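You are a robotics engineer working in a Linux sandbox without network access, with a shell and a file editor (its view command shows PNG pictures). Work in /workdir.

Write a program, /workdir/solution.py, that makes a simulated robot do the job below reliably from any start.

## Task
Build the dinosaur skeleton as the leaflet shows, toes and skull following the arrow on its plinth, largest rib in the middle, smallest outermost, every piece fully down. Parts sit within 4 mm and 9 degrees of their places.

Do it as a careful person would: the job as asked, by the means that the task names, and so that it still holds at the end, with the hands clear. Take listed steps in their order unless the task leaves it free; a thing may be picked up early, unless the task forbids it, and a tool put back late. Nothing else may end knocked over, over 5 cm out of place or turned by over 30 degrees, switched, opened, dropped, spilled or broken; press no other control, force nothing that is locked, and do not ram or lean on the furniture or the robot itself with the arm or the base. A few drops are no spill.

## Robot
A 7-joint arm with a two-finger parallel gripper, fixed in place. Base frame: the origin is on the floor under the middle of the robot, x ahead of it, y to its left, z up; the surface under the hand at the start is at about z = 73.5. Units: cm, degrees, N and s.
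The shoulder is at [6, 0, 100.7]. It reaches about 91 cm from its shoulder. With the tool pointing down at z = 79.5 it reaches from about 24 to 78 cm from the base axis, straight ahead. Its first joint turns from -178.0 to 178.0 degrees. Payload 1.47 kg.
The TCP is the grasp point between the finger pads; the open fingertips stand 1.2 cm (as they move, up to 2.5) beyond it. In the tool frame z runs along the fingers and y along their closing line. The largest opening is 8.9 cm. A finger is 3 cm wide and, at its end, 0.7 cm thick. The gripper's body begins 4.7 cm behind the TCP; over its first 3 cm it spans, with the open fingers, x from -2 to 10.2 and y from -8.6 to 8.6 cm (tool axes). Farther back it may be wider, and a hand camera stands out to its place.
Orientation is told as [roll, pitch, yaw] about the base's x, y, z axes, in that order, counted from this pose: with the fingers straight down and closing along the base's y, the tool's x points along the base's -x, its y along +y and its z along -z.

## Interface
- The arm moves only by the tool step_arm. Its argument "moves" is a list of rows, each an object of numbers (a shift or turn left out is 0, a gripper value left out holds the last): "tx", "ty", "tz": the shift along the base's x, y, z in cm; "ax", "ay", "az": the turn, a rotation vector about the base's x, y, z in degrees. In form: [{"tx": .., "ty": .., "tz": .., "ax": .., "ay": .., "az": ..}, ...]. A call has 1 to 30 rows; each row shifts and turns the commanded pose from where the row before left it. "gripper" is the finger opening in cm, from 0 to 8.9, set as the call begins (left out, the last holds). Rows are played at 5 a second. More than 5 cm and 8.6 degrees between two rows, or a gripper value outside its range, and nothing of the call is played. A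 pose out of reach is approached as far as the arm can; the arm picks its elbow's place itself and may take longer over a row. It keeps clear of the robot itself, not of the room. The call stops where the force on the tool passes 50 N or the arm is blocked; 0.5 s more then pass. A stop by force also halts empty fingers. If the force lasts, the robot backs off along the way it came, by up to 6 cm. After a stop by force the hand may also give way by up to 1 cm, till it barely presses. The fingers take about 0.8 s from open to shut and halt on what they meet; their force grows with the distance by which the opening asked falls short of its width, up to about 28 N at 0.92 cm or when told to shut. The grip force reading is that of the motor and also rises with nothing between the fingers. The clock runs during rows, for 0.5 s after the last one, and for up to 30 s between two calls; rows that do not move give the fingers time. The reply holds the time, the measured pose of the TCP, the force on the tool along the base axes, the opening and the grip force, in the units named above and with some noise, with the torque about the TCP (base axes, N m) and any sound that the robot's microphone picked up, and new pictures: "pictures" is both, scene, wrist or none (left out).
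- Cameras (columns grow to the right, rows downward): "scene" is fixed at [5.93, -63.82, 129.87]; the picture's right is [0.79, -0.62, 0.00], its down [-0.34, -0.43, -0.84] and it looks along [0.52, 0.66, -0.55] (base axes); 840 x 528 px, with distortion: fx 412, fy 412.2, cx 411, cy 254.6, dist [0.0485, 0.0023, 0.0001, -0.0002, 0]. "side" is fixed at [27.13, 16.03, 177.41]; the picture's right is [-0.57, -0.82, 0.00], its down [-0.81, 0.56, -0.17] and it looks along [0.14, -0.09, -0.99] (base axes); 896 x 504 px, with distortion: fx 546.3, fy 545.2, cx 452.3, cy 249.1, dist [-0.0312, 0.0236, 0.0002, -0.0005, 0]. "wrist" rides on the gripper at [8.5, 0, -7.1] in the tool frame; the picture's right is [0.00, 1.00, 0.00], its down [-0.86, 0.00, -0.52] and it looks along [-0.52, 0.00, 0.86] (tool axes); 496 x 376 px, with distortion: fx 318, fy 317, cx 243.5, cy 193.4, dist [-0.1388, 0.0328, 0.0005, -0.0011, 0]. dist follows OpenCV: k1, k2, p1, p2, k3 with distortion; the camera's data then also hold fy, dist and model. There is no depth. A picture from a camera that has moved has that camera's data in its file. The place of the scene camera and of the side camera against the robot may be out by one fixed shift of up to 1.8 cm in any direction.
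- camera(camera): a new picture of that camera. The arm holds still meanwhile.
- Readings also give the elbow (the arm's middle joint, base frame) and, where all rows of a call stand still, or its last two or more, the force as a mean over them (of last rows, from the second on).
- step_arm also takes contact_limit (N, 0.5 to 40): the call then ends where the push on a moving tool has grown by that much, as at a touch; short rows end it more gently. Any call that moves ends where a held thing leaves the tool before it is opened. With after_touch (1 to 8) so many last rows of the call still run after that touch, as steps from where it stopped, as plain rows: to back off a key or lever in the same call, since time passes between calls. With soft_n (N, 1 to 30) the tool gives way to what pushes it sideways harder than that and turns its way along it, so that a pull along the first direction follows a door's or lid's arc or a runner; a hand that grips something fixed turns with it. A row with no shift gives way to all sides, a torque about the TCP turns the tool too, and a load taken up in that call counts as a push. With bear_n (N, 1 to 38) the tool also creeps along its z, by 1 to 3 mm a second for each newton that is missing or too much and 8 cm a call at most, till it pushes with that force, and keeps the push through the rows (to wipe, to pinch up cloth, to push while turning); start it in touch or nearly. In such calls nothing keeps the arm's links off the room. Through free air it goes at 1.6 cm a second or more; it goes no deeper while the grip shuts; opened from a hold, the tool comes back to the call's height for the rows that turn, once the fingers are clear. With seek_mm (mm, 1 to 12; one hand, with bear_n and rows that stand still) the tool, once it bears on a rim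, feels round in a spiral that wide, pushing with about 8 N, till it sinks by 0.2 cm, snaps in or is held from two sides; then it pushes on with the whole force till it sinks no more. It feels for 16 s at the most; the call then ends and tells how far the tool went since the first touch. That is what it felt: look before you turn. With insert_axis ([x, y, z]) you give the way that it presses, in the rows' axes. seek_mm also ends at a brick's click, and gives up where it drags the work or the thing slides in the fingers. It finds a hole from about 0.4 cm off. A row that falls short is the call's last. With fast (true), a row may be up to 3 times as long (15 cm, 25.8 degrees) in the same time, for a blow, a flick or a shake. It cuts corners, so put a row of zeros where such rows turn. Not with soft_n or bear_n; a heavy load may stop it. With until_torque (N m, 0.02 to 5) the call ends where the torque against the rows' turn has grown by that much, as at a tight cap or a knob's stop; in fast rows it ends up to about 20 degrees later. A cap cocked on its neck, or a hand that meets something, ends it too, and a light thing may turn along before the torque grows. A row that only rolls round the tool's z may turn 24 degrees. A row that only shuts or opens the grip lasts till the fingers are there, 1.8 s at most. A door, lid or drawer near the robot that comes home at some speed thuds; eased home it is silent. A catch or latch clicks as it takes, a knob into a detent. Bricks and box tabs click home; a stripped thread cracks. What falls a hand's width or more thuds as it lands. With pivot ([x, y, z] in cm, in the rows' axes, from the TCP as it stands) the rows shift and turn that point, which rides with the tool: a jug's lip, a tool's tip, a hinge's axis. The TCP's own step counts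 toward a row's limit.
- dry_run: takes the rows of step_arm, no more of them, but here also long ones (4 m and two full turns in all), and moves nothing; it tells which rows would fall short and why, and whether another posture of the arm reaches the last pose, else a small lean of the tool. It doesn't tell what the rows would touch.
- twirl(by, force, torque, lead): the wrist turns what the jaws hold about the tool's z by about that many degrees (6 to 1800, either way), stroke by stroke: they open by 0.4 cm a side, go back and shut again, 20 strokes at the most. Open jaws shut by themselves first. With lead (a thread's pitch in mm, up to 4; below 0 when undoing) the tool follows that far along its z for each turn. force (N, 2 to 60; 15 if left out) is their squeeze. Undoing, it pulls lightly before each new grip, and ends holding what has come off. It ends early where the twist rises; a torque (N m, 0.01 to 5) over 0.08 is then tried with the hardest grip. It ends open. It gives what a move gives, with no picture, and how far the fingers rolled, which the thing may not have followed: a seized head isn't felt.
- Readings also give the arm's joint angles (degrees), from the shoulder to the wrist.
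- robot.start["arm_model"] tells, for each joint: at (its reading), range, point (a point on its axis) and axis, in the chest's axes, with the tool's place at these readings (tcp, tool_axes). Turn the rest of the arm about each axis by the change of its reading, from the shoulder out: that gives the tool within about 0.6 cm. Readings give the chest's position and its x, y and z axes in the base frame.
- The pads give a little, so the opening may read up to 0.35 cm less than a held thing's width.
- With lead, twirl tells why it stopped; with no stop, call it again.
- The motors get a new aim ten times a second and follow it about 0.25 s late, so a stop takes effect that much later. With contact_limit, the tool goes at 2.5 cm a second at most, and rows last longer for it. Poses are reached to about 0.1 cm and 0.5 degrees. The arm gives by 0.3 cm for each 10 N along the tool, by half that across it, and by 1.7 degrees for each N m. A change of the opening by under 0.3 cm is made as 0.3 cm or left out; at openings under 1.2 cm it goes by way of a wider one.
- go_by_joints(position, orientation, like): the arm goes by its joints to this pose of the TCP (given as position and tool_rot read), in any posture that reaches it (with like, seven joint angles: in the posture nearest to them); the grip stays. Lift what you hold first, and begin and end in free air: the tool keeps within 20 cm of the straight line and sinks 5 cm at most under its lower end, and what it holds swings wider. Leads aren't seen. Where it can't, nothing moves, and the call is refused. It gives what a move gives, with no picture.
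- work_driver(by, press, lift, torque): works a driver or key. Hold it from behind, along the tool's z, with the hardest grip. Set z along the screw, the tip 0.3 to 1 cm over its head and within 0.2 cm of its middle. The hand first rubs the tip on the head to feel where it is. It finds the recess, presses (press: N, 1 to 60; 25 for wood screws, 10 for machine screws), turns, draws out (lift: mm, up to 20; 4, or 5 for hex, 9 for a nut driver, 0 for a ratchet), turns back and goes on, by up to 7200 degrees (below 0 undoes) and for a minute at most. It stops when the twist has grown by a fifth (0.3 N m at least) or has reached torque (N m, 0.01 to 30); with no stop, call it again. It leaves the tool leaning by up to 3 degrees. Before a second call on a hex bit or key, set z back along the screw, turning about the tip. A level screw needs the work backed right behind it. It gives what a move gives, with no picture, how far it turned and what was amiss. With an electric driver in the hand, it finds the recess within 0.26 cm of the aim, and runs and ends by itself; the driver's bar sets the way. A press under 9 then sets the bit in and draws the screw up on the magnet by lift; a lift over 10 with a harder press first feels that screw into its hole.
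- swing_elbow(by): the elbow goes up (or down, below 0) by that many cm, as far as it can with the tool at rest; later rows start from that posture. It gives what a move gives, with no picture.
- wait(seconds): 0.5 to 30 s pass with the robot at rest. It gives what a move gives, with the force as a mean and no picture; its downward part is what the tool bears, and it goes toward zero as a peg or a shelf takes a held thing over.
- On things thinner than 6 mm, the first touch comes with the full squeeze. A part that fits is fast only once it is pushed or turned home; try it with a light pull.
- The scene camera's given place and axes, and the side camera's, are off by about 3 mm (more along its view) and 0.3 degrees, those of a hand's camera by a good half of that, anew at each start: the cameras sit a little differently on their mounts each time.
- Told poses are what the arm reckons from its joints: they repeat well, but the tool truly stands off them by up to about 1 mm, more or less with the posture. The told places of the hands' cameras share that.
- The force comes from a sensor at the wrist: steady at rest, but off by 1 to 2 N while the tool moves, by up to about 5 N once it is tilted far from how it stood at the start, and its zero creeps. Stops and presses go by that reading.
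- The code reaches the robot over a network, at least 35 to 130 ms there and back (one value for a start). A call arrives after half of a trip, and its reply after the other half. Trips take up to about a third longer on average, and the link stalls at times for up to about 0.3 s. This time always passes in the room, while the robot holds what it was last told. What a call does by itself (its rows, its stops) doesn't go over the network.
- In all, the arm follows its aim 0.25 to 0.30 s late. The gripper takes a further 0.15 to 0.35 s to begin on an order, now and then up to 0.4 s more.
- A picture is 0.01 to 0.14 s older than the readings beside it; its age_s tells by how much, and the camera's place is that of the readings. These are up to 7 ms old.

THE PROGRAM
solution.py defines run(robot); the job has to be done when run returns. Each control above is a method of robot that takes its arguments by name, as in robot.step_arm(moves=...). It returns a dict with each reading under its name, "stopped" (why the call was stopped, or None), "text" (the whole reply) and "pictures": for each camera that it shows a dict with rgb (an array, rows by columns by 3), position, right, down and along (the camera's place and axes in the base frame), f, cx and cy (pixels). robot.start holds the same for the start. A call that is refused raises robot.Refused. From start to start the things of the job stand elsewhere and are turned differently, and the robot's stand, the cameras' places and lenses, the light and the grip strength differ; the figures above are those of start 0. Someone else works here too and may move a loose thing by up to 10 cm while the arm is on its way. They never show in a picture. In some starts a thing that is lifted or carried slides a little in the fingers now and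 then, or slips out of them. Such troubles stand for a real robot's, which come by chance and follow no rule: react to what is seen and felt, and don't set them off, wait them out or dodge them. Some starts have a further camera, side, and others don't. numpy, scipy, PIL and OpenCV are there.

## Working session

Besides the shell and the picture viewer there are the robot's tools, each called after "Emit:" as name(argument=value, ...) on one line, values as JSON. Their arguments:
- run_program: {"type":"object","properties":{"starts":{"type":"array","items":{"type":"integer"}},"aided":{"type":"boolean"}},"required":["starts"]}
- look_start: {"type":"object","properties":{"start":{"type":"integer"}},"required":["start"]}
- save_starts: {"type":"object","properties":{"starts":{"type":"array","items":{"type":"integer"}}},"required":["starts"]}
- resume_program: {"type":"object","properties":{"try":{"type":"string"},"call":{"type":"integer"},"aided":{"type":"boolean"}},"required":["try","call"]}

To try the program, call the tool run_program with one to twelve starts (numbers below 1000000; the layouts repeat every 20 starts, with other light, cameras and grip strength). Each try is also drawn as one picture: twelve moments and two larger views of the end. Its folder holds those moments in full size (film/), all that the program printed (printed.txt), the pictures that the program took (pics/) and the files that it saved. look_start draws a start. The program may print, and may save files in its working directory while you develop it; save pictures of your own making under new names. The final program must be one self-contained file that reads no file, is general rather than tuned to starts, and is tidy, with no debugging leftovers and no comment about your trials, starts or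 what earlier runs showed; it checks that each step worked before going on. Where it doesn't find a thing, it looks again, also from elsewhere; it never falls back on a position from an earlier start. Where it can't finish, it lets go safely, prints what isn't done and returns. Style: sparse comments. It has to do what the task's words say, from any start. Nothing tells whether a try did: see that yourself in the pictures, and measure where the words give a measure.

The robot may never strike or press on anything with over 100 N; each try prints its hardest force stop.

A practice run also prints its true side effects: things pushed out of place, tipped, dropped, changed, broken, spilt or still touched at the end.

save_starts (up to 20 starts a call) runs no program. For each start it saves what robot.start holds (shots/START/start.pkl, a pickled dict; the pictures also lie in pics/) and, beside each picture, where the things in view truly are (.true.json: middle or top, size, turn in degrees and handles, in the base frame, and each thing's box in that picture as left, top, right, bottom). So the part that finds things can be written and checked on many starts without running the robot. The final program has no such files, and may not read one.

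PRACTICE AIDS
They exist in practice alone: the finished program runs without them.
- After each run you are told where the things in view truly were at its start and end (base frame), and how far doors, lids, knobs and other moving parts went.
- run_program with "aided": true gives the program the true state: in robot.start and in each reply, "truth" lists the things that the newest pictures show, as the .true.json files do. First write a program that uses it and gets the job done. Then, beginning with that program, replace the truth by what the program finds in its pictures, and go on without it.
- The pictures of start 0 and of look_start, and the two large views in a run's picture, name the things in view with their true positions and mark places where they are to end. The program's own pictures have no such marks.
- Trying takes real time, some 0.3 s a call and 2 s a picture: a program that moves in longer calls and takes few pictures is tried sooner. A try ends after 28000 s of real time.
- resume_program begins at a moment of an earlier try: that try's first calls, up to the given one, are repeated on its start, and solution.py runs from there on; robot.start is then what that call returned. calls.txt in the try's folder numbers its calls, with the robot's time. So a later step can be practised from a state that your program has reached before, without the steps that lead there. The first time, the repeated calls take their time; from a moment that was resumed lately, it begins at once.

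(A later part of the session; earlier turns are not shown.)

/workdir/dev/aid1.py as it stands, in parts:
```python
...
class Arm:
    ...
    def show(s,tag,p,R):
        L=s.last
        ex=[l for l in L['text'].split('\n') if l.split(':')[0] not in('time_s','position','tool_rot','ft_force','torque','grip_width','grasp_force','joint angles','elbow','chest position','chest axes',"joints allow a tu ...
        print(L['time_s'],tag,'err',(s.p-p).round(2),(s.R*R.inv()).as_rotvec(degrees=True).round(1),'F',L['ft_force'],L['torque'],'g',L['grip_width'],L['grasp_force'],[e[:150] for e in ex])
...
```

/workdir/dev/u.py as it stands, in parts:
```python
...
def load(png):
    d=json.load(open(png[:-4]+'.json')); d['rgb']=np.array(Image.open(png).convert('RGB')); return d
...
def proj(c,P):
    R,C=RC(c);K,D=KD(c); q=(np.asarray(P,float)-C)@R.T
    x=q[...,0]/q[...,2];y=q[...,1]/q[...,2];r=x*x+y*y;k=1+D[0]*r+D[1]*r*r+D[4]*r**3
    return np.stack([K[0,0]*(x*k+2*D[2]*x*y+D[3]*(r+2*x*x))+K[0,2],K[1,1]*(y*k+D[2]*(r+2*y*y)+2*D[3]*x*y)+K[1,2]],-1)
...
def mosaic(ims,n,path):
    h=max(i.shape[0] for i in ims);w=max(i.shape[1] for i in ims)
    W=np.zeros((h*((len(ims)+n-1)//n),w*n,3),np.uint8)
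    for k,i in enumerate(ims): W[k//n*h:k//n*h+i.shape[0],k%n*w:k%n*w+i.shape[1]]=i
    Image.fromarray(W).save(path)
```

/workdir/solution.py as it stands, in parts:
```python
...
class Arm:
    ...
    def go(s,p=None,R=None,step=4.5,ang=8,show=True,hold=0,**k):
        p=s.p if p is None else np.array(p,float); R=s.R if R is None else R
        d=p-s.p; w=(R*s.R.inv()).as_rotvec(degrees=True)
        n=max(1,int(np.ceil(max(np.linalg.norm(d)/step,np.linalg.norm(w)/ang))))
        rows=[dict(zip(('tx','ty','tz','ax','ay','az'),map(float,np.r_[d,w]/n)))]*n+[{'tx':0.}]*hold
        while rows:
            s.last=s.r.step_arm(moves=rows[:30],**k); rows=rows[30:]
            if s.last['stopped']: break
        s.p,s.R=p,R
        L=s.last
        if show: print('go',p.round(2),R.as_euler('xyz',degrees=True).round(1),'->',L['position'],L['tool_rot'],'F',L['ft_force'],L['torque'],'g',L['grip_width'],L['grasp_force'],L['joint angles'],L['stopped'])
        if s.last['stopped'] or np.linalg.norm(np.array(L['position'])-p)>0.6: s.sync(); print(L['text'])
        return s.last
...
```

View /workdir/pics/v1.png

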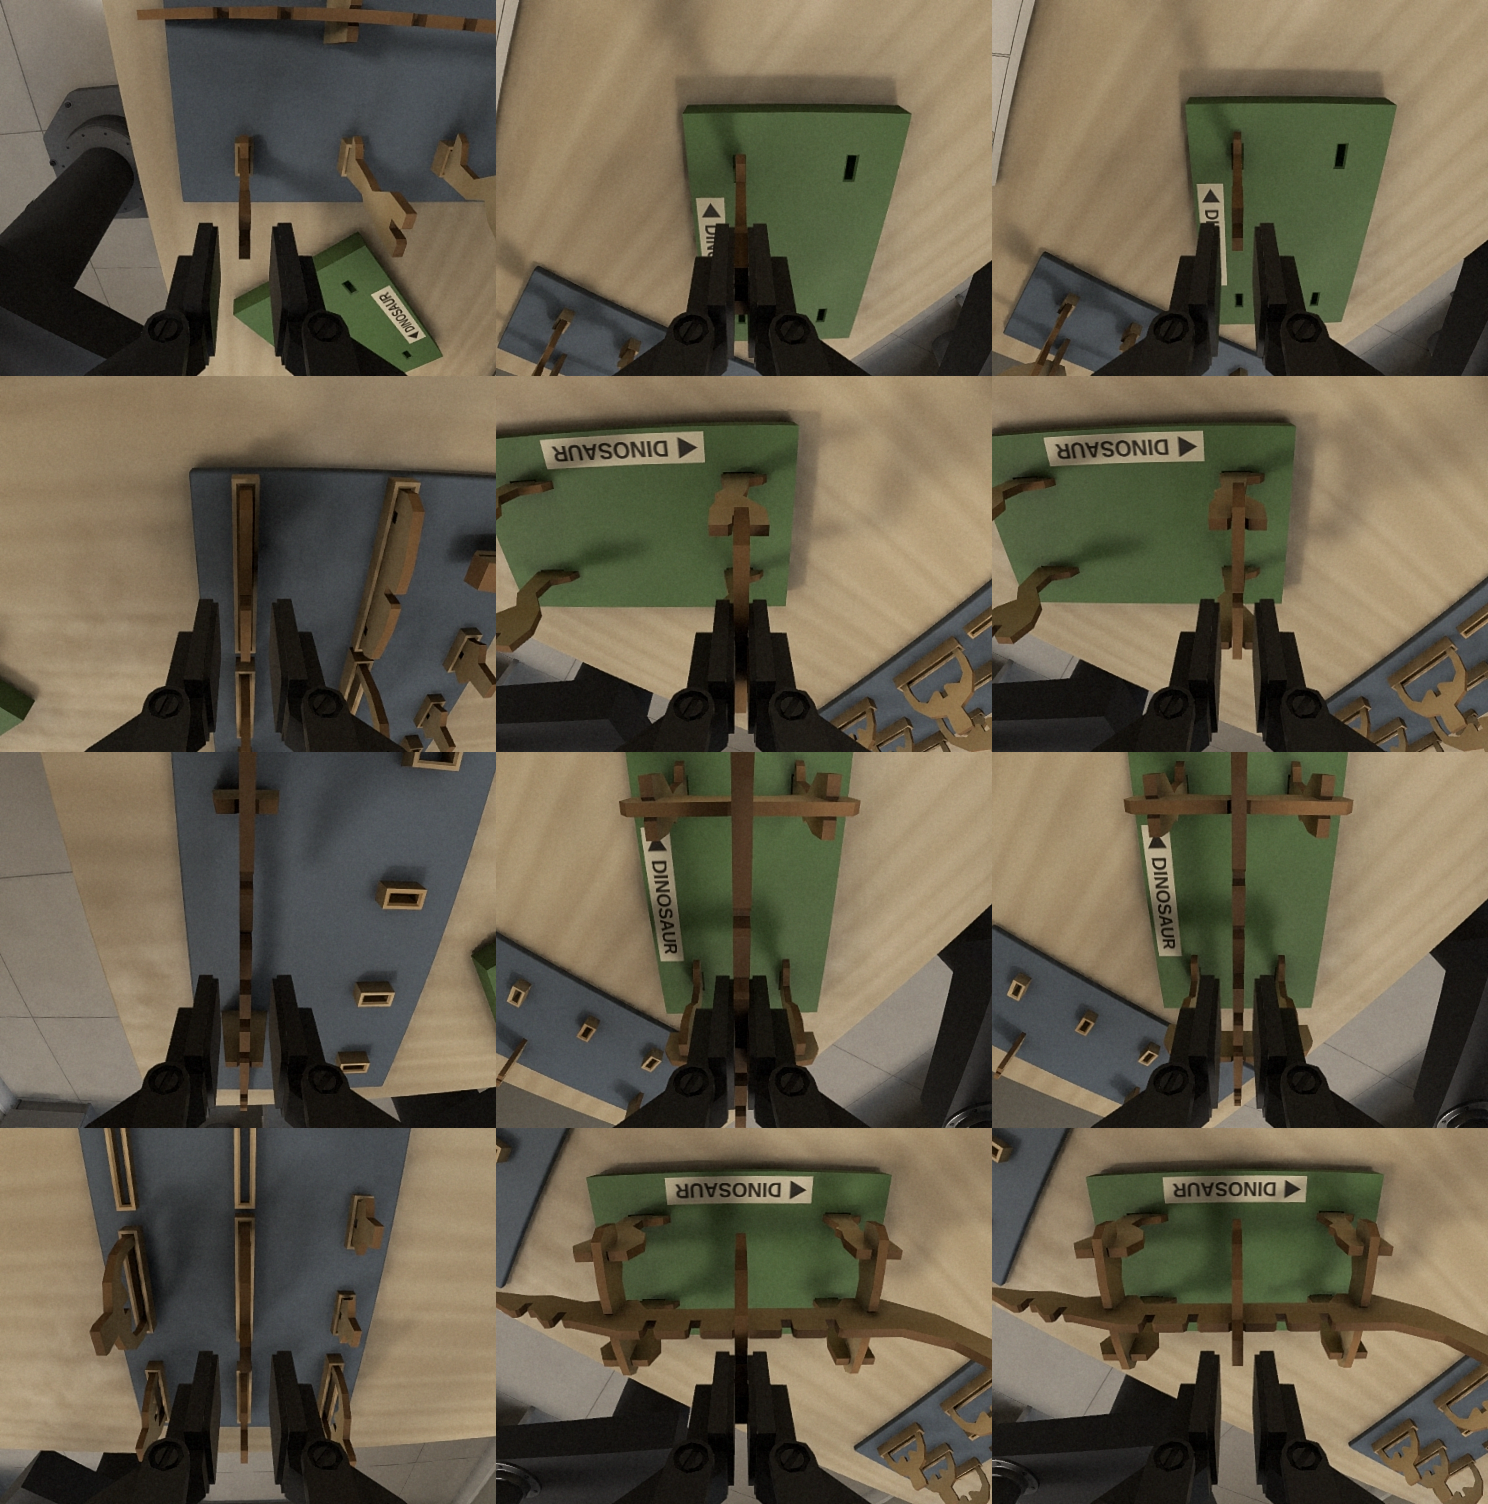

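View /workdir/pics/v2.png

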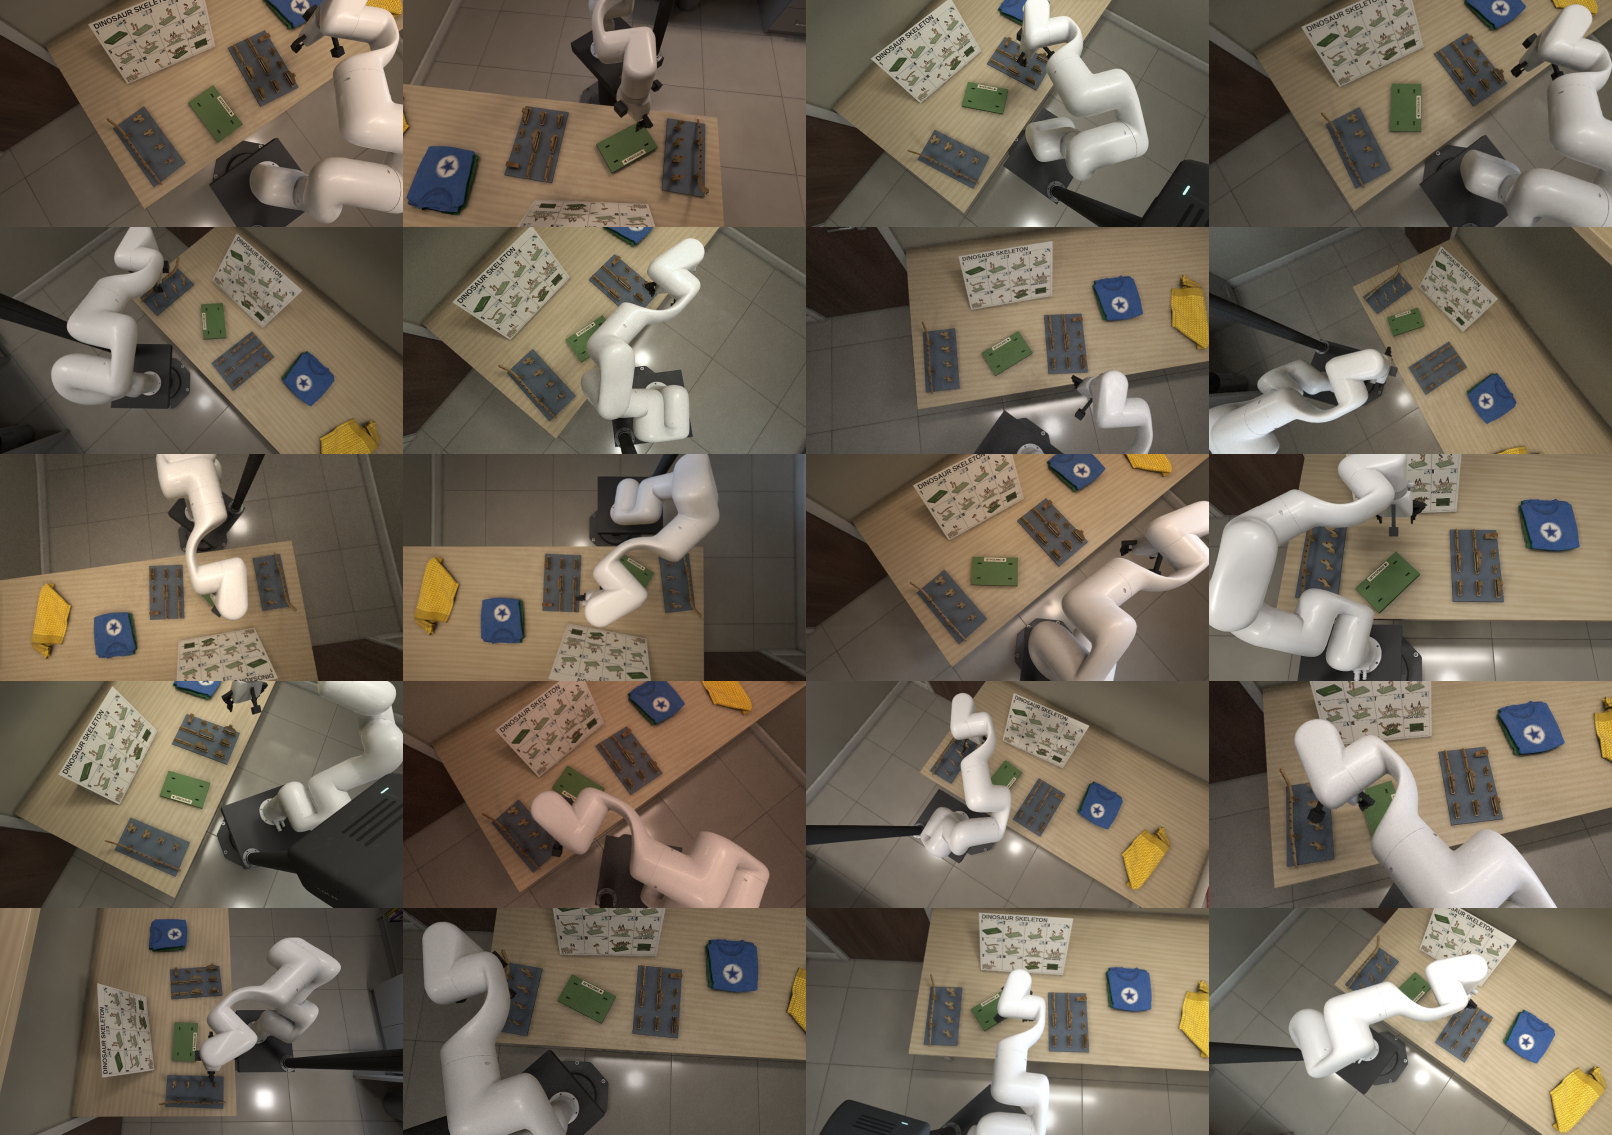

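```bash
cd /workdir && cat > dev/v1.py <<'E'
import sys; sys.path.insert(0,'dev')
from u import *
for i in range(20):
    c=load('shots/%d/pics/000_scene.png'%i); s=pickle.load(open('shots/%d/start.pkl'%i,'rb'))
    print(i,np.round(c['position'],0),s['position'],s['tool_rot'])
ims=[]
for i in (2,4,7,8,9,14):
    c=load('shots/%d/pics/000_side.png'%i); sc=load('shots/%d/pics/000_scene.png'%i)
    im=c['rgb'].copy(); p=np.array(sc['position'])
    for z in np.arange(0,p[2],5):
        u=proj(c,[p[0],p[1],z]); cv2.circle(im,(int(u[0]),int(u[1])),3,(255,0,0),-1)
    ims.append(cv2.resize(im,None,fx=.55,fy=.55,interpolation=cv2.INTER_AREA))
mosaic(ims,3,'pics/v1.png')
E
python3 dev/v1.py; for d in runs/008_* runs/009_*; do echo $d; grep -n -E "=====|left the tool|LOST" $d/printed.txt | grep -B1 -E "left the tool|LOST" | cut -c1-90; done; python3 -c "
import pickle;s=pickle.load(open('shots/0/start.pkl','rb'));print(s['arm_model'])"
```

```text
0 [  6. -64. 130.] [39.57, -32.65, 101.43] [0.0, 0.0, 0.0]
1 [ 40.  64. 145.] [27.5, 41.14, 100.21] [0.0, 0.0, 0.0]
2 [ 22.  64. 130.] [32.26, -20.86, 97.95] [0.0, 0.0, 0.1]
3 [ 41. -64. 146.] [28.13, -32.09, 98.15] [0.0, 0.0, -0.1]
4 [ 39.  64. 129.] [15.17, 44.95, 102.08] [0.0, 0.0, -0.1]
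5 [ 40.  65. 145.] [46.13, -3.88, 98.92] [0.0, 0.0, 0.0]
6 [ 21. -64. 130.] [37.59, -0.53, 108.13] [0.0, -0.1, 0.1]
7 [ 41. -63. 131.] [37.02, 12.81, 107.78] [0.0, 0.0, -0.1]
8 [ 40. -48. 130.] [37.23, 38.3, 108.2] [-0.1, -0.1, 0.0]
9 [  6. -64. 130.] [45.13, -10.31, 106.02] [0.0, 0.0, 0.0]
10 [ 39. -63. 130.] [44.93, -11.12, 104.37] [-0.1, 0.1, 0.0]
11 [ 22. -49. 129.] [44.84, -11.5, 100.0] [0.0, 0.1, 0.1]
12 [ 22.  49. 145.] [46.09, 4.24, 104.32] [0.0, 0.0, 0.0]
13 [ 40. -49. 130.] [17.32, 33.82, 105.99] [-0.1, 0.0, -0.1]
14 [ 23. -49. 130.] [45.71, 7.35, 100.9] [0.3, 0.0, -0.2]
15 [ 40.  64. 145.] [19.47, 40.01, 105.72] [0.1, 0.0, 0.0]
16 [ 22. -49. 145.] [32.73, 14.66, 106.84] [0.0, 0.0, 0.1]
17 [ 40.  64. 145.] [22.78, 39.89, 107.06] [0.0, 0.1, -0.2]
18 [ 41. -49. 146.] [42.1, 32.89, 102.59] [0.0, 0.0, 0.0]
19 [  6. -64. 146.] [43.54, -21.6, 106.95] [0.0, 0.0, 0.0]
runs/008_start0
27:===== thin leg
37:42.1 up err [-0.06 -0.06 -0.18] [ 0.1 -0.2  0. ] F [-0.1, 0.0, -0.6] [-0.01, -0.01, 0.0
40:LOST
--
96:===== cross bar
107:120.3 jgo [-14.5, -9.7, 2.6, 113.0, 0.3, 75.6, -41.4] err [ 16.17 -11.34   3.6 ] [  0.
109:LOST
runs/008_start1
runs/008_start2
313:===== tail bone
324:383.1 jgo [-19.5, -0.1, 0.2, 108.2, 0.0, 72.2, 11.5] err [ -3.37 -20.55   0.03] [ 0.2 
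326:LOST
runs/009_start0
11:small rib ['-0.0,-1.2 t0', '-13.7,-20.5 t0'] LOST
runs/009_start2
5:cross bar ['-0.1,-2.1 t0', '-19.6,-13.6 t0'] LOST
runs/009_start20
runs/009_start22
runs/009_start40
2:thin leg ['0.2,-2.5 t0', '0.3,-7.1 t0'] LOST
{'at': [-43.78, -1.73, -0.43, 111.1, -0.02, 70.65, 135.8], 'range': [[-175.0, 175.0], [-116.0, 118.0], [-175.0, 175.0], [-3.0, 181.0], [-175.0, 175.0], [-95.0, 178.0], [-175.0, 175.0]], 'point': [[6.0, 0.0, 0.0], [6.0, 0.0, 0.0], [5.36, 0.61, 29.29], [9.12, -3.05, 29.45], [34.13, -27.37, 25.4], [34.13, -27.37, 25.4], [39.57, -32.67, 15.7]], 'axis': [[0.0, 0.0, 1.0], [0.6919, 0.722, 0.0], [-0.0218, 0.0209, 0.9995], [0.6973, 0.7168, 0.0002], [0.6763, -0.6578, -0.3316], [0.6972, 0.7169, -0.0001], [-0.0002, 0.0001, -1.0]], 'slides': [False, False, False, False, False, False, False], 'tcp': [39.57, -32.66, 0.72], 'tool_axes': [[-1.0, 0.0, 0.0002], [0.0, 1.0, 0.0001], [-0.0002, 0.0001, -1.0]]}
```

View /workdir/pics/v1.png

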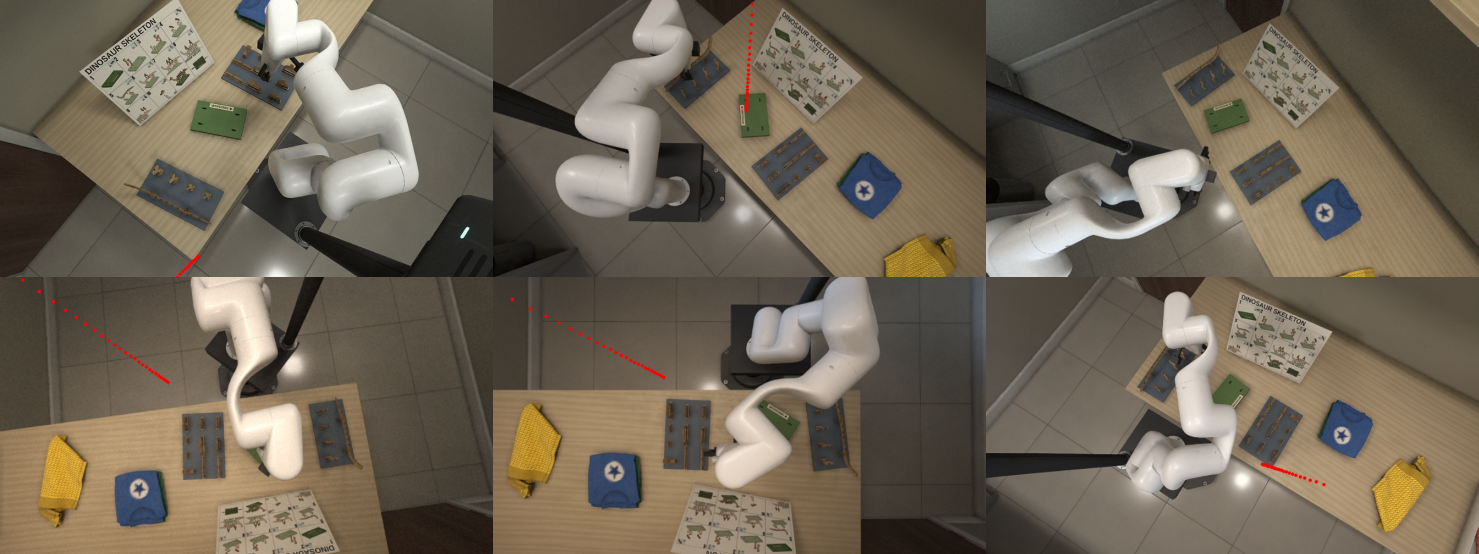

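```bash
cd /workdir && cat dev/sum1.py; for s in 0 1 2; do echo start $s; awk '/=====/{printf "\n%s %s:",$2,$3} /TRUE/{printf " %s", $0}' runs/008_start$s/printed.txt | python3 -c "
import sys,re
for l in sys.stdin:
    m=re.findall(r'TRUE (\w+) \[(.*?)\] \[.*?\] (\S+) (\S+)',l)
    v=[(a,[float(x) for x in b.split()],d) for a,b,c,d in m if a in('lifted','over','hover')]
    if v and (max(x[1][2] for x in v)-min(x[1][2] for x in v)>.2): print(l.split(':')[0],v)
"; done; for d in runs/009_*; do echo $d; cat $d/printed.txt | cut -c1-70 | python3 -c "
import sys,re
for l in sys.stdin:
    m=re.findall(r'(-?\d+\.\d),(-?\d+\.\d) t(\d+)',l)
    if len(m)==2 and abs(float(m[0][1])-float(m[1][1]))>.15: print(l.strip())
"; done
```

```text
import sys,re
for f in sys.argv[1:]:
    print('#####',f)
    for blk in open(f+'/printed.txt').read().split('=====')[1:]:
        L=blk.split('\n'); o=L[0][:8]
        for l in L:
            m=re.match(r'  TRUE (lifted|over|hover) (\[.*?\]) \[.*?\] (\S+) (\d+)',l)
            if m: o+=' %s%s t%s'%(m[1][0],re.sub(r'\s+',' ',m[2]),m[4])
            if 'seat' in l and l.count('[')==2: o+=' seat'+l.split(']')[0].split()[-1]
            m=re.match(r'  TRUE done \[.*?\] \[.*?\] \S+ (\d+) (\[.*\])',l)
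            if m: o+=' done t'+m[1]+m[2]
            if 'LOST' in l or 'MOVED' in l: o+=' '+l[:12]
            if 'heard' in l or 'left the' in l or 'leaves' in l: o+=' <%s %s>'%(' '.join(l.split()[:2]),l[l.rindex(' g '):][:110])
        print(o)
start 0
thin leg [('lifted', [0.21, 0.05, -4.84], '1'), ('over', [0.22, 6.66, -23.17], '0')]
cross bar [('lifted', [0.0, 0.02, -2.28], '0'), ('over', [-2.28, 7.45, -32.05], '90')]
cross bar [('lifted', [-0.03, -0.02, -2.34], '0'), ('over', [-0.08, 0.01, -2.33], '0'), ('hover', [-0.13, 0.02, -2.73], '0')]
small rib [('lifted', [0.08, -0.03, -4.0], '0'), ('over', [0.05, 0.02, -4.57], '0'), ('hover', [-0.03, -0.04, -4.6], '0')]
start 1
start 2
cross bar [('lifted', [0.09, 0.06, -2.34], '0'), ('over', [0.05, -0.03, -2.59], '0'), ('hover', [0.08, 0.03, -2.56], '0')]
medium rib [('lifted', [0.02, -0.05, -4.57], '0'), ('over', [-0.05, 0.06, -4.93], '0'), ('hover', [-0.01, 0.02, -4.96], '1')]
tail bone [('lifted', [-0.01, 0.04, -2.56], '0'), ('over', [-3.39, 18.93, -25.95], '0')]
runs/009_start0
large rib ['0.0,-2.5 t0', '-0.0,-3.0 t0']
medium rib ['0.0,-2.1 t0', '0.1,-2.5 t0']
small rib ['-0.0,-1.2 t0', '-13.7,-20.5 t0'] LOST
runs/009_start2
thin leg ['0.2,-2.5 t0', '0.3,-4.5 t0']
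cross bar ['-0.1,-2.1 t0', '-19.6,-13.6 t0'] LOST
runs/009_start20
large rib ['0.1,-2.6 t0', '0.0,-3.0 t0']
small rib ['-0.1,-1.2 t0', '-0.2,-3.0 t1']
tail bone ['-0.1,-1.6 t0', '-0.1,-2.0 t0']
runs/009_start22
runs/009_start40
thin leg ['0.2,-2.5 t0', '0.3,-7.1 t0'] LOST
backbone ['-1.5,2.5 t0', '-1.4,1.9 t1']
medium rib ['0.1,-2.0 t0', '-0.3,-4.0 t11']
```

```bash
cd /workdir && df -h . | tail -1; du -sh runs; ls runs/009_start0 runs/009_start0/pics | head -30; head -c 1500 runs/009_start0/calls.txt; cat runs/009_start0/pics/*3_wrist.json | head -c 600
```

```text
/dev/vda        252G  2.0G   80G   3% /
487M	runs
runs/009_start0:
calls.txt
film
film.png
log.pkl
log.txt
pics
printed.txt
solution.py

runs/009_start0/pics:
000_scene.json
000_scene.png
000_side.json
000_side.png
000_wrist.json
000_wrist.png
006_wrist.json
006_wrist.png
013_wrist.json
013_wrist.png
024_wrist.json
024_wrist.png
030_wrist.json
030_wrist.png
041_wrist.json
041_wrist.png
047_wrist.json
047_wrist.png
057_wrist.json
1 3.1 s go_by_joints
2 5.5 s step_arm
3 7.3 s step_arm
4 8.9 s step_arm
5 9.0 s camera
6 10.6 s step_arm
7 12.6 s step_arm
8 16.0 s go_by_joints
9 17.9 s step_arm
10 17.9 s camera
11 21.4 s step_arm
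12 23.0 s step_arm
13 24.4 s step_arm
14 27.8 s go_by_joints
15 29.4 s step_arm
16 31.4 s step_arm
17 33.2 s step_arm
18 33.3 s camera
19 34.9 s step_arm
20 36.9 s step_arm
21 40.0 s go_by_joints
22 41.8 s step_arm
23 41.9 s camera
24 45.5 s step_arm
25 47.1 s step_arm
26 48.5 s step_arm
27 51.7 s go_by_joints
28 52.8 s step_arm
29 54.9 s step_arm
30 56.7 s step_arm
31 56.7 s camera
32 58.4 s step_arm
33 60.4 s step_arm
34 63.6 s go_by_joints
35 65.5 s step_arm
36 65.5 s camera
37 69.4 s step_arm
38 71.0 s step_arm
39 72.5 s step_arm
40 75.7 s go_by_joints
41 76.9 s step_arm
42 78.9 s step_arm
43 80.5 s step_arm
44 80.6 s camera
45 82.2 s step_arm
46 84.3 s step_arm
47 87.3 s go_by_joints
48 89.1 s step_arm
49 89.2 s camera
50 92.6 s step_arm
51 94.2 s step_arm
52 95.7 s step_arm
53 97.9 s go_by_joints
54 99.9 s step_arm
55 101.9 s step_arm
56 103.8 s step_arm
57 103.8 s camera
58 105.5 s step_arm
59 107.9 s step_arm
60 110.8 s go_by_joints
61 112.2 s step_arm
62 112.3 s camera
63 116.5 s step_arm
64 118.1 s step_arm
65 119.3 s step_arm
66 122.4 s go_by_joints
67 123.6 s step_arm
68 125.8 s step_arm
69 127.6 s step_arm
70 127.6 s camera
71 129.3 s step_arm
72 131.7 s step_arm
73 134.7 s go_by_joints
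74 136.1 s step_arm
75 136.2 s camera
76 140.4 s step_arm
77 142.1 s step_arm
78 1{"position": [40.98, -0.61, 93.05], "right": [0.0342, -0.9994, -0.0007], "down": [-0.8544, -0.0296, 0.5188], "along": [-0.5186, -0.0171, -0.8549], "f": 318.0, "cx": 243.5, "cy": 193.4, "fy": 317.0, "dist": [-0.1388, 0.0328, 0.0005, -0.0011, 0], "model": "radial", "age_s": 0.04}{"position": [47.77, 2.99, 95.36], "right": [0.0288, -0.9996, 0.0028], "down": [-0.8585, -0.0233, 0.5122], "along": [-0.512, -0.0172, -0.8589], "f": 318.0, "cx": 243.5, "cy": 193.4, "fy": 317.0, "dist": [-0.1388, 0.0328, 0.0005, -0.0011, 0], "model": "radial", "age_s": 0.034}{"position": [44.05, -19.11, 86.06], "right": 
```

```bash
cd /workdir && mkdir -p src && cat > src/a_geom.py <<'E'
"""Builds the slot-together dinosaur skeleton on its plinth.

Lengths are in cm, angles in degrees, poses are 4 x 4 matrices. Every thing is modelled as
flat prisms, which are fitted to the wrist camera's pictures and used to plan clear paths.
"""
import cv2
import numpy as np
from numpy.linalg import inv, norm
from scipy.spatial.transform import Rotation


class Trouble(Exception):
    """A step could not be done."""


class Dropped(Trouble):
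    """The held piece left the fingers."""


# ---------------------------------------------------------------- geometry

def pose(x=0.0, y=0.0, z=0.0, yaw=0.0, pitch=0.0, roll=0.0):
    T = np.eye(4)
    T[:3, 3] = x, y, z
    if yaw or pitch or roll:
        T[:3, :3] = Rotation.from_euler('xyz', [roll, pitch, yaw], degrees=True).as_matrix()
    return T


def raised(T, height):
    return pose(z=height) @ T


def apply(T, points):
    return np.asarray(points, float) @ np.swapaxes(T[..., :3, :3], -1, -2) + T[..., None, :3, 3]


def yaw_of(T):
    return np.degrees(np.arctan2(T[..., 1, 0], T[..., 0, 0]))


def wrap(angle):
    return (angle + 180) % 360 - 180


def nudged(T, step):
    """T shifted by step[:3] and turned about its own origin by step[3:], in the base's axes."""
    step = np.asarray(step, float)
    out = np.broadcast_to(T, step.shape[:-1] + (4, 4)).copy()
    out[..., :3, :3] = Rotation.from_rotvec(step[..., 3:], degrees=True).as_matrix() @ T[..., :3, :3]
    out[..., :3, 3] += step[..., :3]
    return out


def step_between(A, B):
    turn = Rotation.from_matrix(B[:3, :3] @ A[:3, :3].T).as_rotvec(degrees=True)
    return np.r_[B[:3, 3] - A[:3, 3], turn]


def apart(A, B):
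    step = step_between(A, B)
    return norm(step[:3]), norm(step[3:])


def line(A, B, stride, turn):
    """Poses from just after A up to B, at most stride and turn apart."""
    step = step_between(A, B)
    n = max(1, int(np.ceil(max(norm(step[:3]) / stride, norm(step[3:]) / turn))))
    return list(nudged(A, np.outer(np.arange(1, n + 1) / n, step)))


def unit(v):
    return v / np.maximum(norm(v, axis=-1, keepdims=True), 1e-9)


E
cat > src/d_arm.py <<'E'
# ---------------------------------------------------------------- the arm

TIP = 2.5


class Arm:
    """Moves the hand frame: origin between the shut fingertips, z up the fingers, y across them."""

    def __init__(self, robot):
        self.robot, self.state = robot, robot.start
        model = robot.start['arm_model']
        chest = np.eye(4)
        chest[:3, :3] = np.transpose(robot.start['chest axes'])
        chest[:3, 3] = robot.start['chest position']
        self.pivots = apply(chest, model['point'])
        self.axes = unit(np.array(model['axis']) @ chest[:3, :3].T)
        self.zero, self.limits = np.array(model['at']), np.array(model['range'])
        self.home = self.hand
        self.shoulder = self.pivots[1]

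    @property
    def hand(self):
        roll, pitch, yaw = self.state['tool_rot']
        return pose(*self.state['position'], yaw, pitch, roll) @ pose(z=-TIP)

    @property
    def opening(self):
        return self.state['grip_width']

    @property
    def joints(self):
        return np.array(self.state['joint angles'])

    def bearing(self, point):
        return np.degrees(np.arctan2(point[..., 1] - self.shoulder[1], point[..., 0] - self.shoulder[0]))

    def forward(self, joints):
        T = np.tile(np.eye(4), (len(joints), 1, 1))
        pivots, axes = [], []
        for pivot, axis, angle in zip(self.pivots, self.axes, (joints - self.zero).T):
            pivots.append(T[:, :3, :3] @ pivot + T[:, :3, 3])
            axes.append(T[:, :3, :3] @ axis)
            link = np.tile(np.eye(4), (len(joints), 1, 1))
            link[:, :3, :3] = Rotation.from_rotvec(np.outer(angle, axis), degrees=True).as_matrix()
            link[:, :3, 3] = pivot - link[:, :3, :3] @ pivot
            T = T @ link
        return T @ self.home, np.stack(pivots, 1), np.stack(axes, 1)

    def postures(self, hands):
        """Elbow-up joint angles for these hand poses, and how strained each is (inf: out of reach)."""
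        hands = np.reshape(hands, (-1, 4, 4))
        q = np.tile([0.0, 10, 0, 100, 0, 70, 0], (len(hands), 1))
        q[:, 0] = self.bearing(hands[:, :3, 3] + 25 * hands[:, :3, 2])
        up = hands[:, :3, 2] + [0, 0, 1]
        ahead = hands[:, :3, 0] - up * (hands[:, 2, 0] / np.maximum(up[:, 2], 1e-3))[:, None]
        q[:, 6] = 180 + q[:, 0] - np.degrees(np.arctan2(ahead[:, 1], ahead[:, 0]))
        for _ in range(14):
            T, pivots, axes = self.forward(q)
            turn = Rotation.from_matrix(hands[:, :3, :3] @ np.swapaxes(T[:, :3, :3], 1, 2)).as_rotvec()
            miss = np.c_[hands[:, :3, 3] - T[:, :3, 3], 30 * turn]
            J = np.concatenate([np.cross(axes, T[:, None, :3, 3] - pivots), 30 * axes], 2)
            J[:, 2] = 0
            step = np.degrees(np.linalg.solve(J @ np.swapaxes(J, 1, 2) + 3 * np.eye(7), J @ miss[..., None]))[..., 0]
            q += step / np.maximum(1, abs(step).max(1, keepdims=True) / 25)
        q[:, 6] = wrap(q[:, 6])
        room = np.minimum(q - self.limits[:, 0], self.limits[:, 1] - q)
        room[:, 5] = np.minimum(room[:, 5], q[:, 5])
        strain = (np.maximum(0, 1 - room / [30, 30, 30, 25, 90, 35, 90]) ** 2).sum(1)
        return q, np.where((norm(miss, axis=1) < 0.5) & (room.min(1) > 4), strain, np.inf)

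    def note(self, reply):
        self.state = reply
        if 'left the tool' in (reply['stopped'] or ''):
            raise Dropped('the piece slipped out')
        return reply['stopped']

    def follow(self, hands, stride=4.5, turn=8.0, **options):
        """Goes straight from pose to pose; returns why it stopped early, if it did."""
        rows, at = [], self.hand
        for goal in hands:
            for T in line(at, goal, stride, turn):
                rows.append(dict(zip(('tx', 'ty', 'tz', 'ax', 'ay', 'az'), step_between(at, T).tolist())))
                at = T
        for first in range(0, len(rows), 30):
            if stopped := self.note(self.robot.step_arm(moves=rows[first:first + 30], **options)):
                return stopped
        return None

    def swing(self, hand):
        tcp = hand @ pose(z=TIP)
        self.note(self.robot.go_by_joints(
            position=tcp[:3, 3].tolist(), like=self.postures(hand)[0][0].tolist(),
            orientation=Rotation.from_matrix(tcp[:3, :3]).as_euler('xyz', degrees=True).tolist()))


E
cat > dev/hook.py <<'E'


# ==== development recorder
import pickle as _pickle, time as _time, traceback as _tb
_run = run
class _Rec:
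    def __init__(s, robot):
        s._r = robot; s.start = robot.start; s.Refused = robot.Refused; s.log = [('start', {}, robot.start)]
    def __getattr__(s, name):
        f = getattr(s._r, name)
        def call(**k):
            try: r = f(**k)
            except s.Refused as e:
                s.log.append((name, k, 'REFUSED ' + str(e))); dbg('REFUSED', name, e); raise
            s.log.append((name, k, r)); _state['n'] = len(s.log) - 1; _state['t'] = r.get('time_s', _state['t'])
            if r.get('truth'): _state['truth'] = r['truth']
            return r
        return call
_state = {'n': 0, 't': 0, 'f': None, 'truth': None}
def dbg(*a):
    with np.printoptions(precision=2, suppress=True, linewidth=200):
        print('[%d %.0f]' % (_state['n'], _state['t']), *[round(float(x), 2) if isinstance(x, (float, np.floating)) else x for x in a], file=_state['f'], flush=True)
def p6(T):
    return np.r_[T[:3, 3], Rotation.from_matrix(T[:3, :3]).as_euler('xyz', degrees=True)[::-1]]
def run(robot):
    r = _Rec(robot); _state['f'] = None if getattr(robot, 'replay', False) else open('log.txt', 'w'); t = _time.process_time()
    try: _run(r)
    except Exception: dbg(_tb.format_exc()); print(_tb.format_exc()[-600:])
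    finally:
        dbg('cpu', _time.process_time() - t)
        if _state['f']: _pickle.dump(r.log, open('rec.pkl', 'wb'))
E
cat > dev/build.py <<'E'
"""build.py [final | test_main.py]: joins src/*.py to solution.py; lines starting with dbg( are dropped in the final build"""
import sys,glob,re
src=''.join(open(f).read() for f in sorted(glob.glob('/workdir/src/*.py')))
if sys.argv[1:]==['final']:
    src=''.join(l for l in src.splitlines(True) if not l.strip().startswith('dbg(')).rstrip()+'\n'
else:
    for f in sys.argv[1:]: src+='\n'+open(f).read()
    src+=open('/workdir/dev/hook.py').read()
compile(src,'solution.py','exec')
open('/workdir/solution.py','w').write(src)
E
cat > dev/t_collect.py <<'E'
LA=np.array([[-10.5,.2],[-3.5,.2],[3.5,.05],[10.5,.05],[-.2,8.5]])
LB=np.array([[9.8,7],[9.8,0],[-10,7],[-10,-7],[0,0],[0,7],[-10,0],[-2.5,-7],[4,-7],[11,-6.355]])
def fit2(L,P):
    a=L-L.mean(0);b=P-P.mean(0);th=np.arctan2((a[:,0]*b[:,1]-a[:,1]*b[:,0]).sum(),(a*b).sum())
    R=np.array([[np.cos(th),-np.sin(th)],[np.sin(th),np.cos(th)]]);o=P.mean(0)-R@L.mean(0)
    return pose(o[0],o[1],74.3,np.degrees(th))
def eye(target,yaw,slant,dist):
    H=pose(yaw=yaw,pitch=31-slant); along=H[:3,:3]@[np.sin(np.radians(31)),0,-np.cos(np.radians(31))]
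    H[:3,3]=np.array(target)-dist*along-H[:3,:3]@[-8.5,0,9.6]; return H
def run(robot):
    T=robot.start['truth']
    a=[t for t in T if 'leg' in t['name'] or t['name']=='backbone']; b=[t for t in T if t not in a and 'plinth' not in t['name']]
    arm=Arm(robot)
    def shot(H):
        q,s=arm.postures(H)
        if not np.isfinite(s[0]): dbg('skip',p6(H),q[0]); return
        arm.swing(H); dbg(p6(H),q[0],arm.joints,s,arm.state['stopped']); return robot.camera(camera='wrist')
    arm.follow([raised(arm.hand,110-arm.hand[2,3])])
    for az in (-45,0,45,90):
        shot(pose(6,0,0,az)@pose(46,0,112,180,25))
    if len(a)!=5 or len(b)!=10 or len(T)!=16: print('truth incomplete'); return
    A,B=fit2(LA,np.array([t['centre'][:2] for t in a])),fit2(LB,np.array([t['centre'][:2] for t in b]))
    P=pose(*T[0]['centre'][:2],75.5,T[0]['yaw']+180)
    for F,dz,views in ((A,4,[(-80,31,32),(80,31,32)]),(P,0,[(135,31,27),(45,31,22),(-45,31,27),(-135,31,22),(-90,5,25),(0,5,33)]),(B,3,[(-80,31,32),(80,31,32)])):
        for y,sl,d in views:
            shot(eye(F[:3,3]+[0,0,dz],arm.bearing(F[:3,3])+180+y,sl,d))
        arm.follow([raised(arm.hand,4)])
E
python3 dev/build.py dev/t_collect.py && python3 -c "
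import pickle,solution as S,time,numpy as np
class R: start=pickle.load(open('shots/0/start.pkl','rb'))
print(R.start.keys())
a=S.Arm(R); t=time.time(); print(a.postures([a.hand,S.pose(40,0,75,30,45),S.pose(40,0,75,90,45),S.pose(40,0,75,180,45)]),time.time()-t)
t=time.time();a.postures([a.hand]*500);print(time.time()-t)"
```

```text
dict_keys(['stopped', 'text', 'time_s', 'position', 'tool_rot', 'ft_force', 'torque', 'grip_width', 'grasp_force', 'joint angles', 'elbow', 'chest position', 'chest axes', 'pictures', 'arm_model'])
(array([[-4.42160971e+01, -1.72991501e+00,  0.00000000e+00,
         1.11099956e+02, -6.23711445e-03,  7.06500041e+01,
         1.35789143e+02],
       [ 1.03335150e+01,  3.17342393e+01,  0.00000000e+00,
         1.12753975e+02, -1.40226464e+01,  7.91370351e+01,
         1.68519363e+02],
       [ 2.49870042e+01,  1.61415553e+01,  0.00000000e+00,
         1.40337017e+02, -4.90553271e+01,  5.80705508e+01,
         1.54766282e+02],
       [ 1.11346807e-01,  3.38534648e+01,  0.00000000e+00,
         1.77579496e+02,  8.78847600e-02, -7.64365358e+01,
         5.90676390e-02]]), array([0.31846136, 0.86117086, 0.60090545,        inf])) 0.00493168830871582
0.02712392807006836
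```

```bash
cd /workdir && sed -i '/room\[:, 5\] = np.minimum/d' src/d_arm.py && python3 dev/build.py dev/t_collect.py
```

```text
(no output)
```

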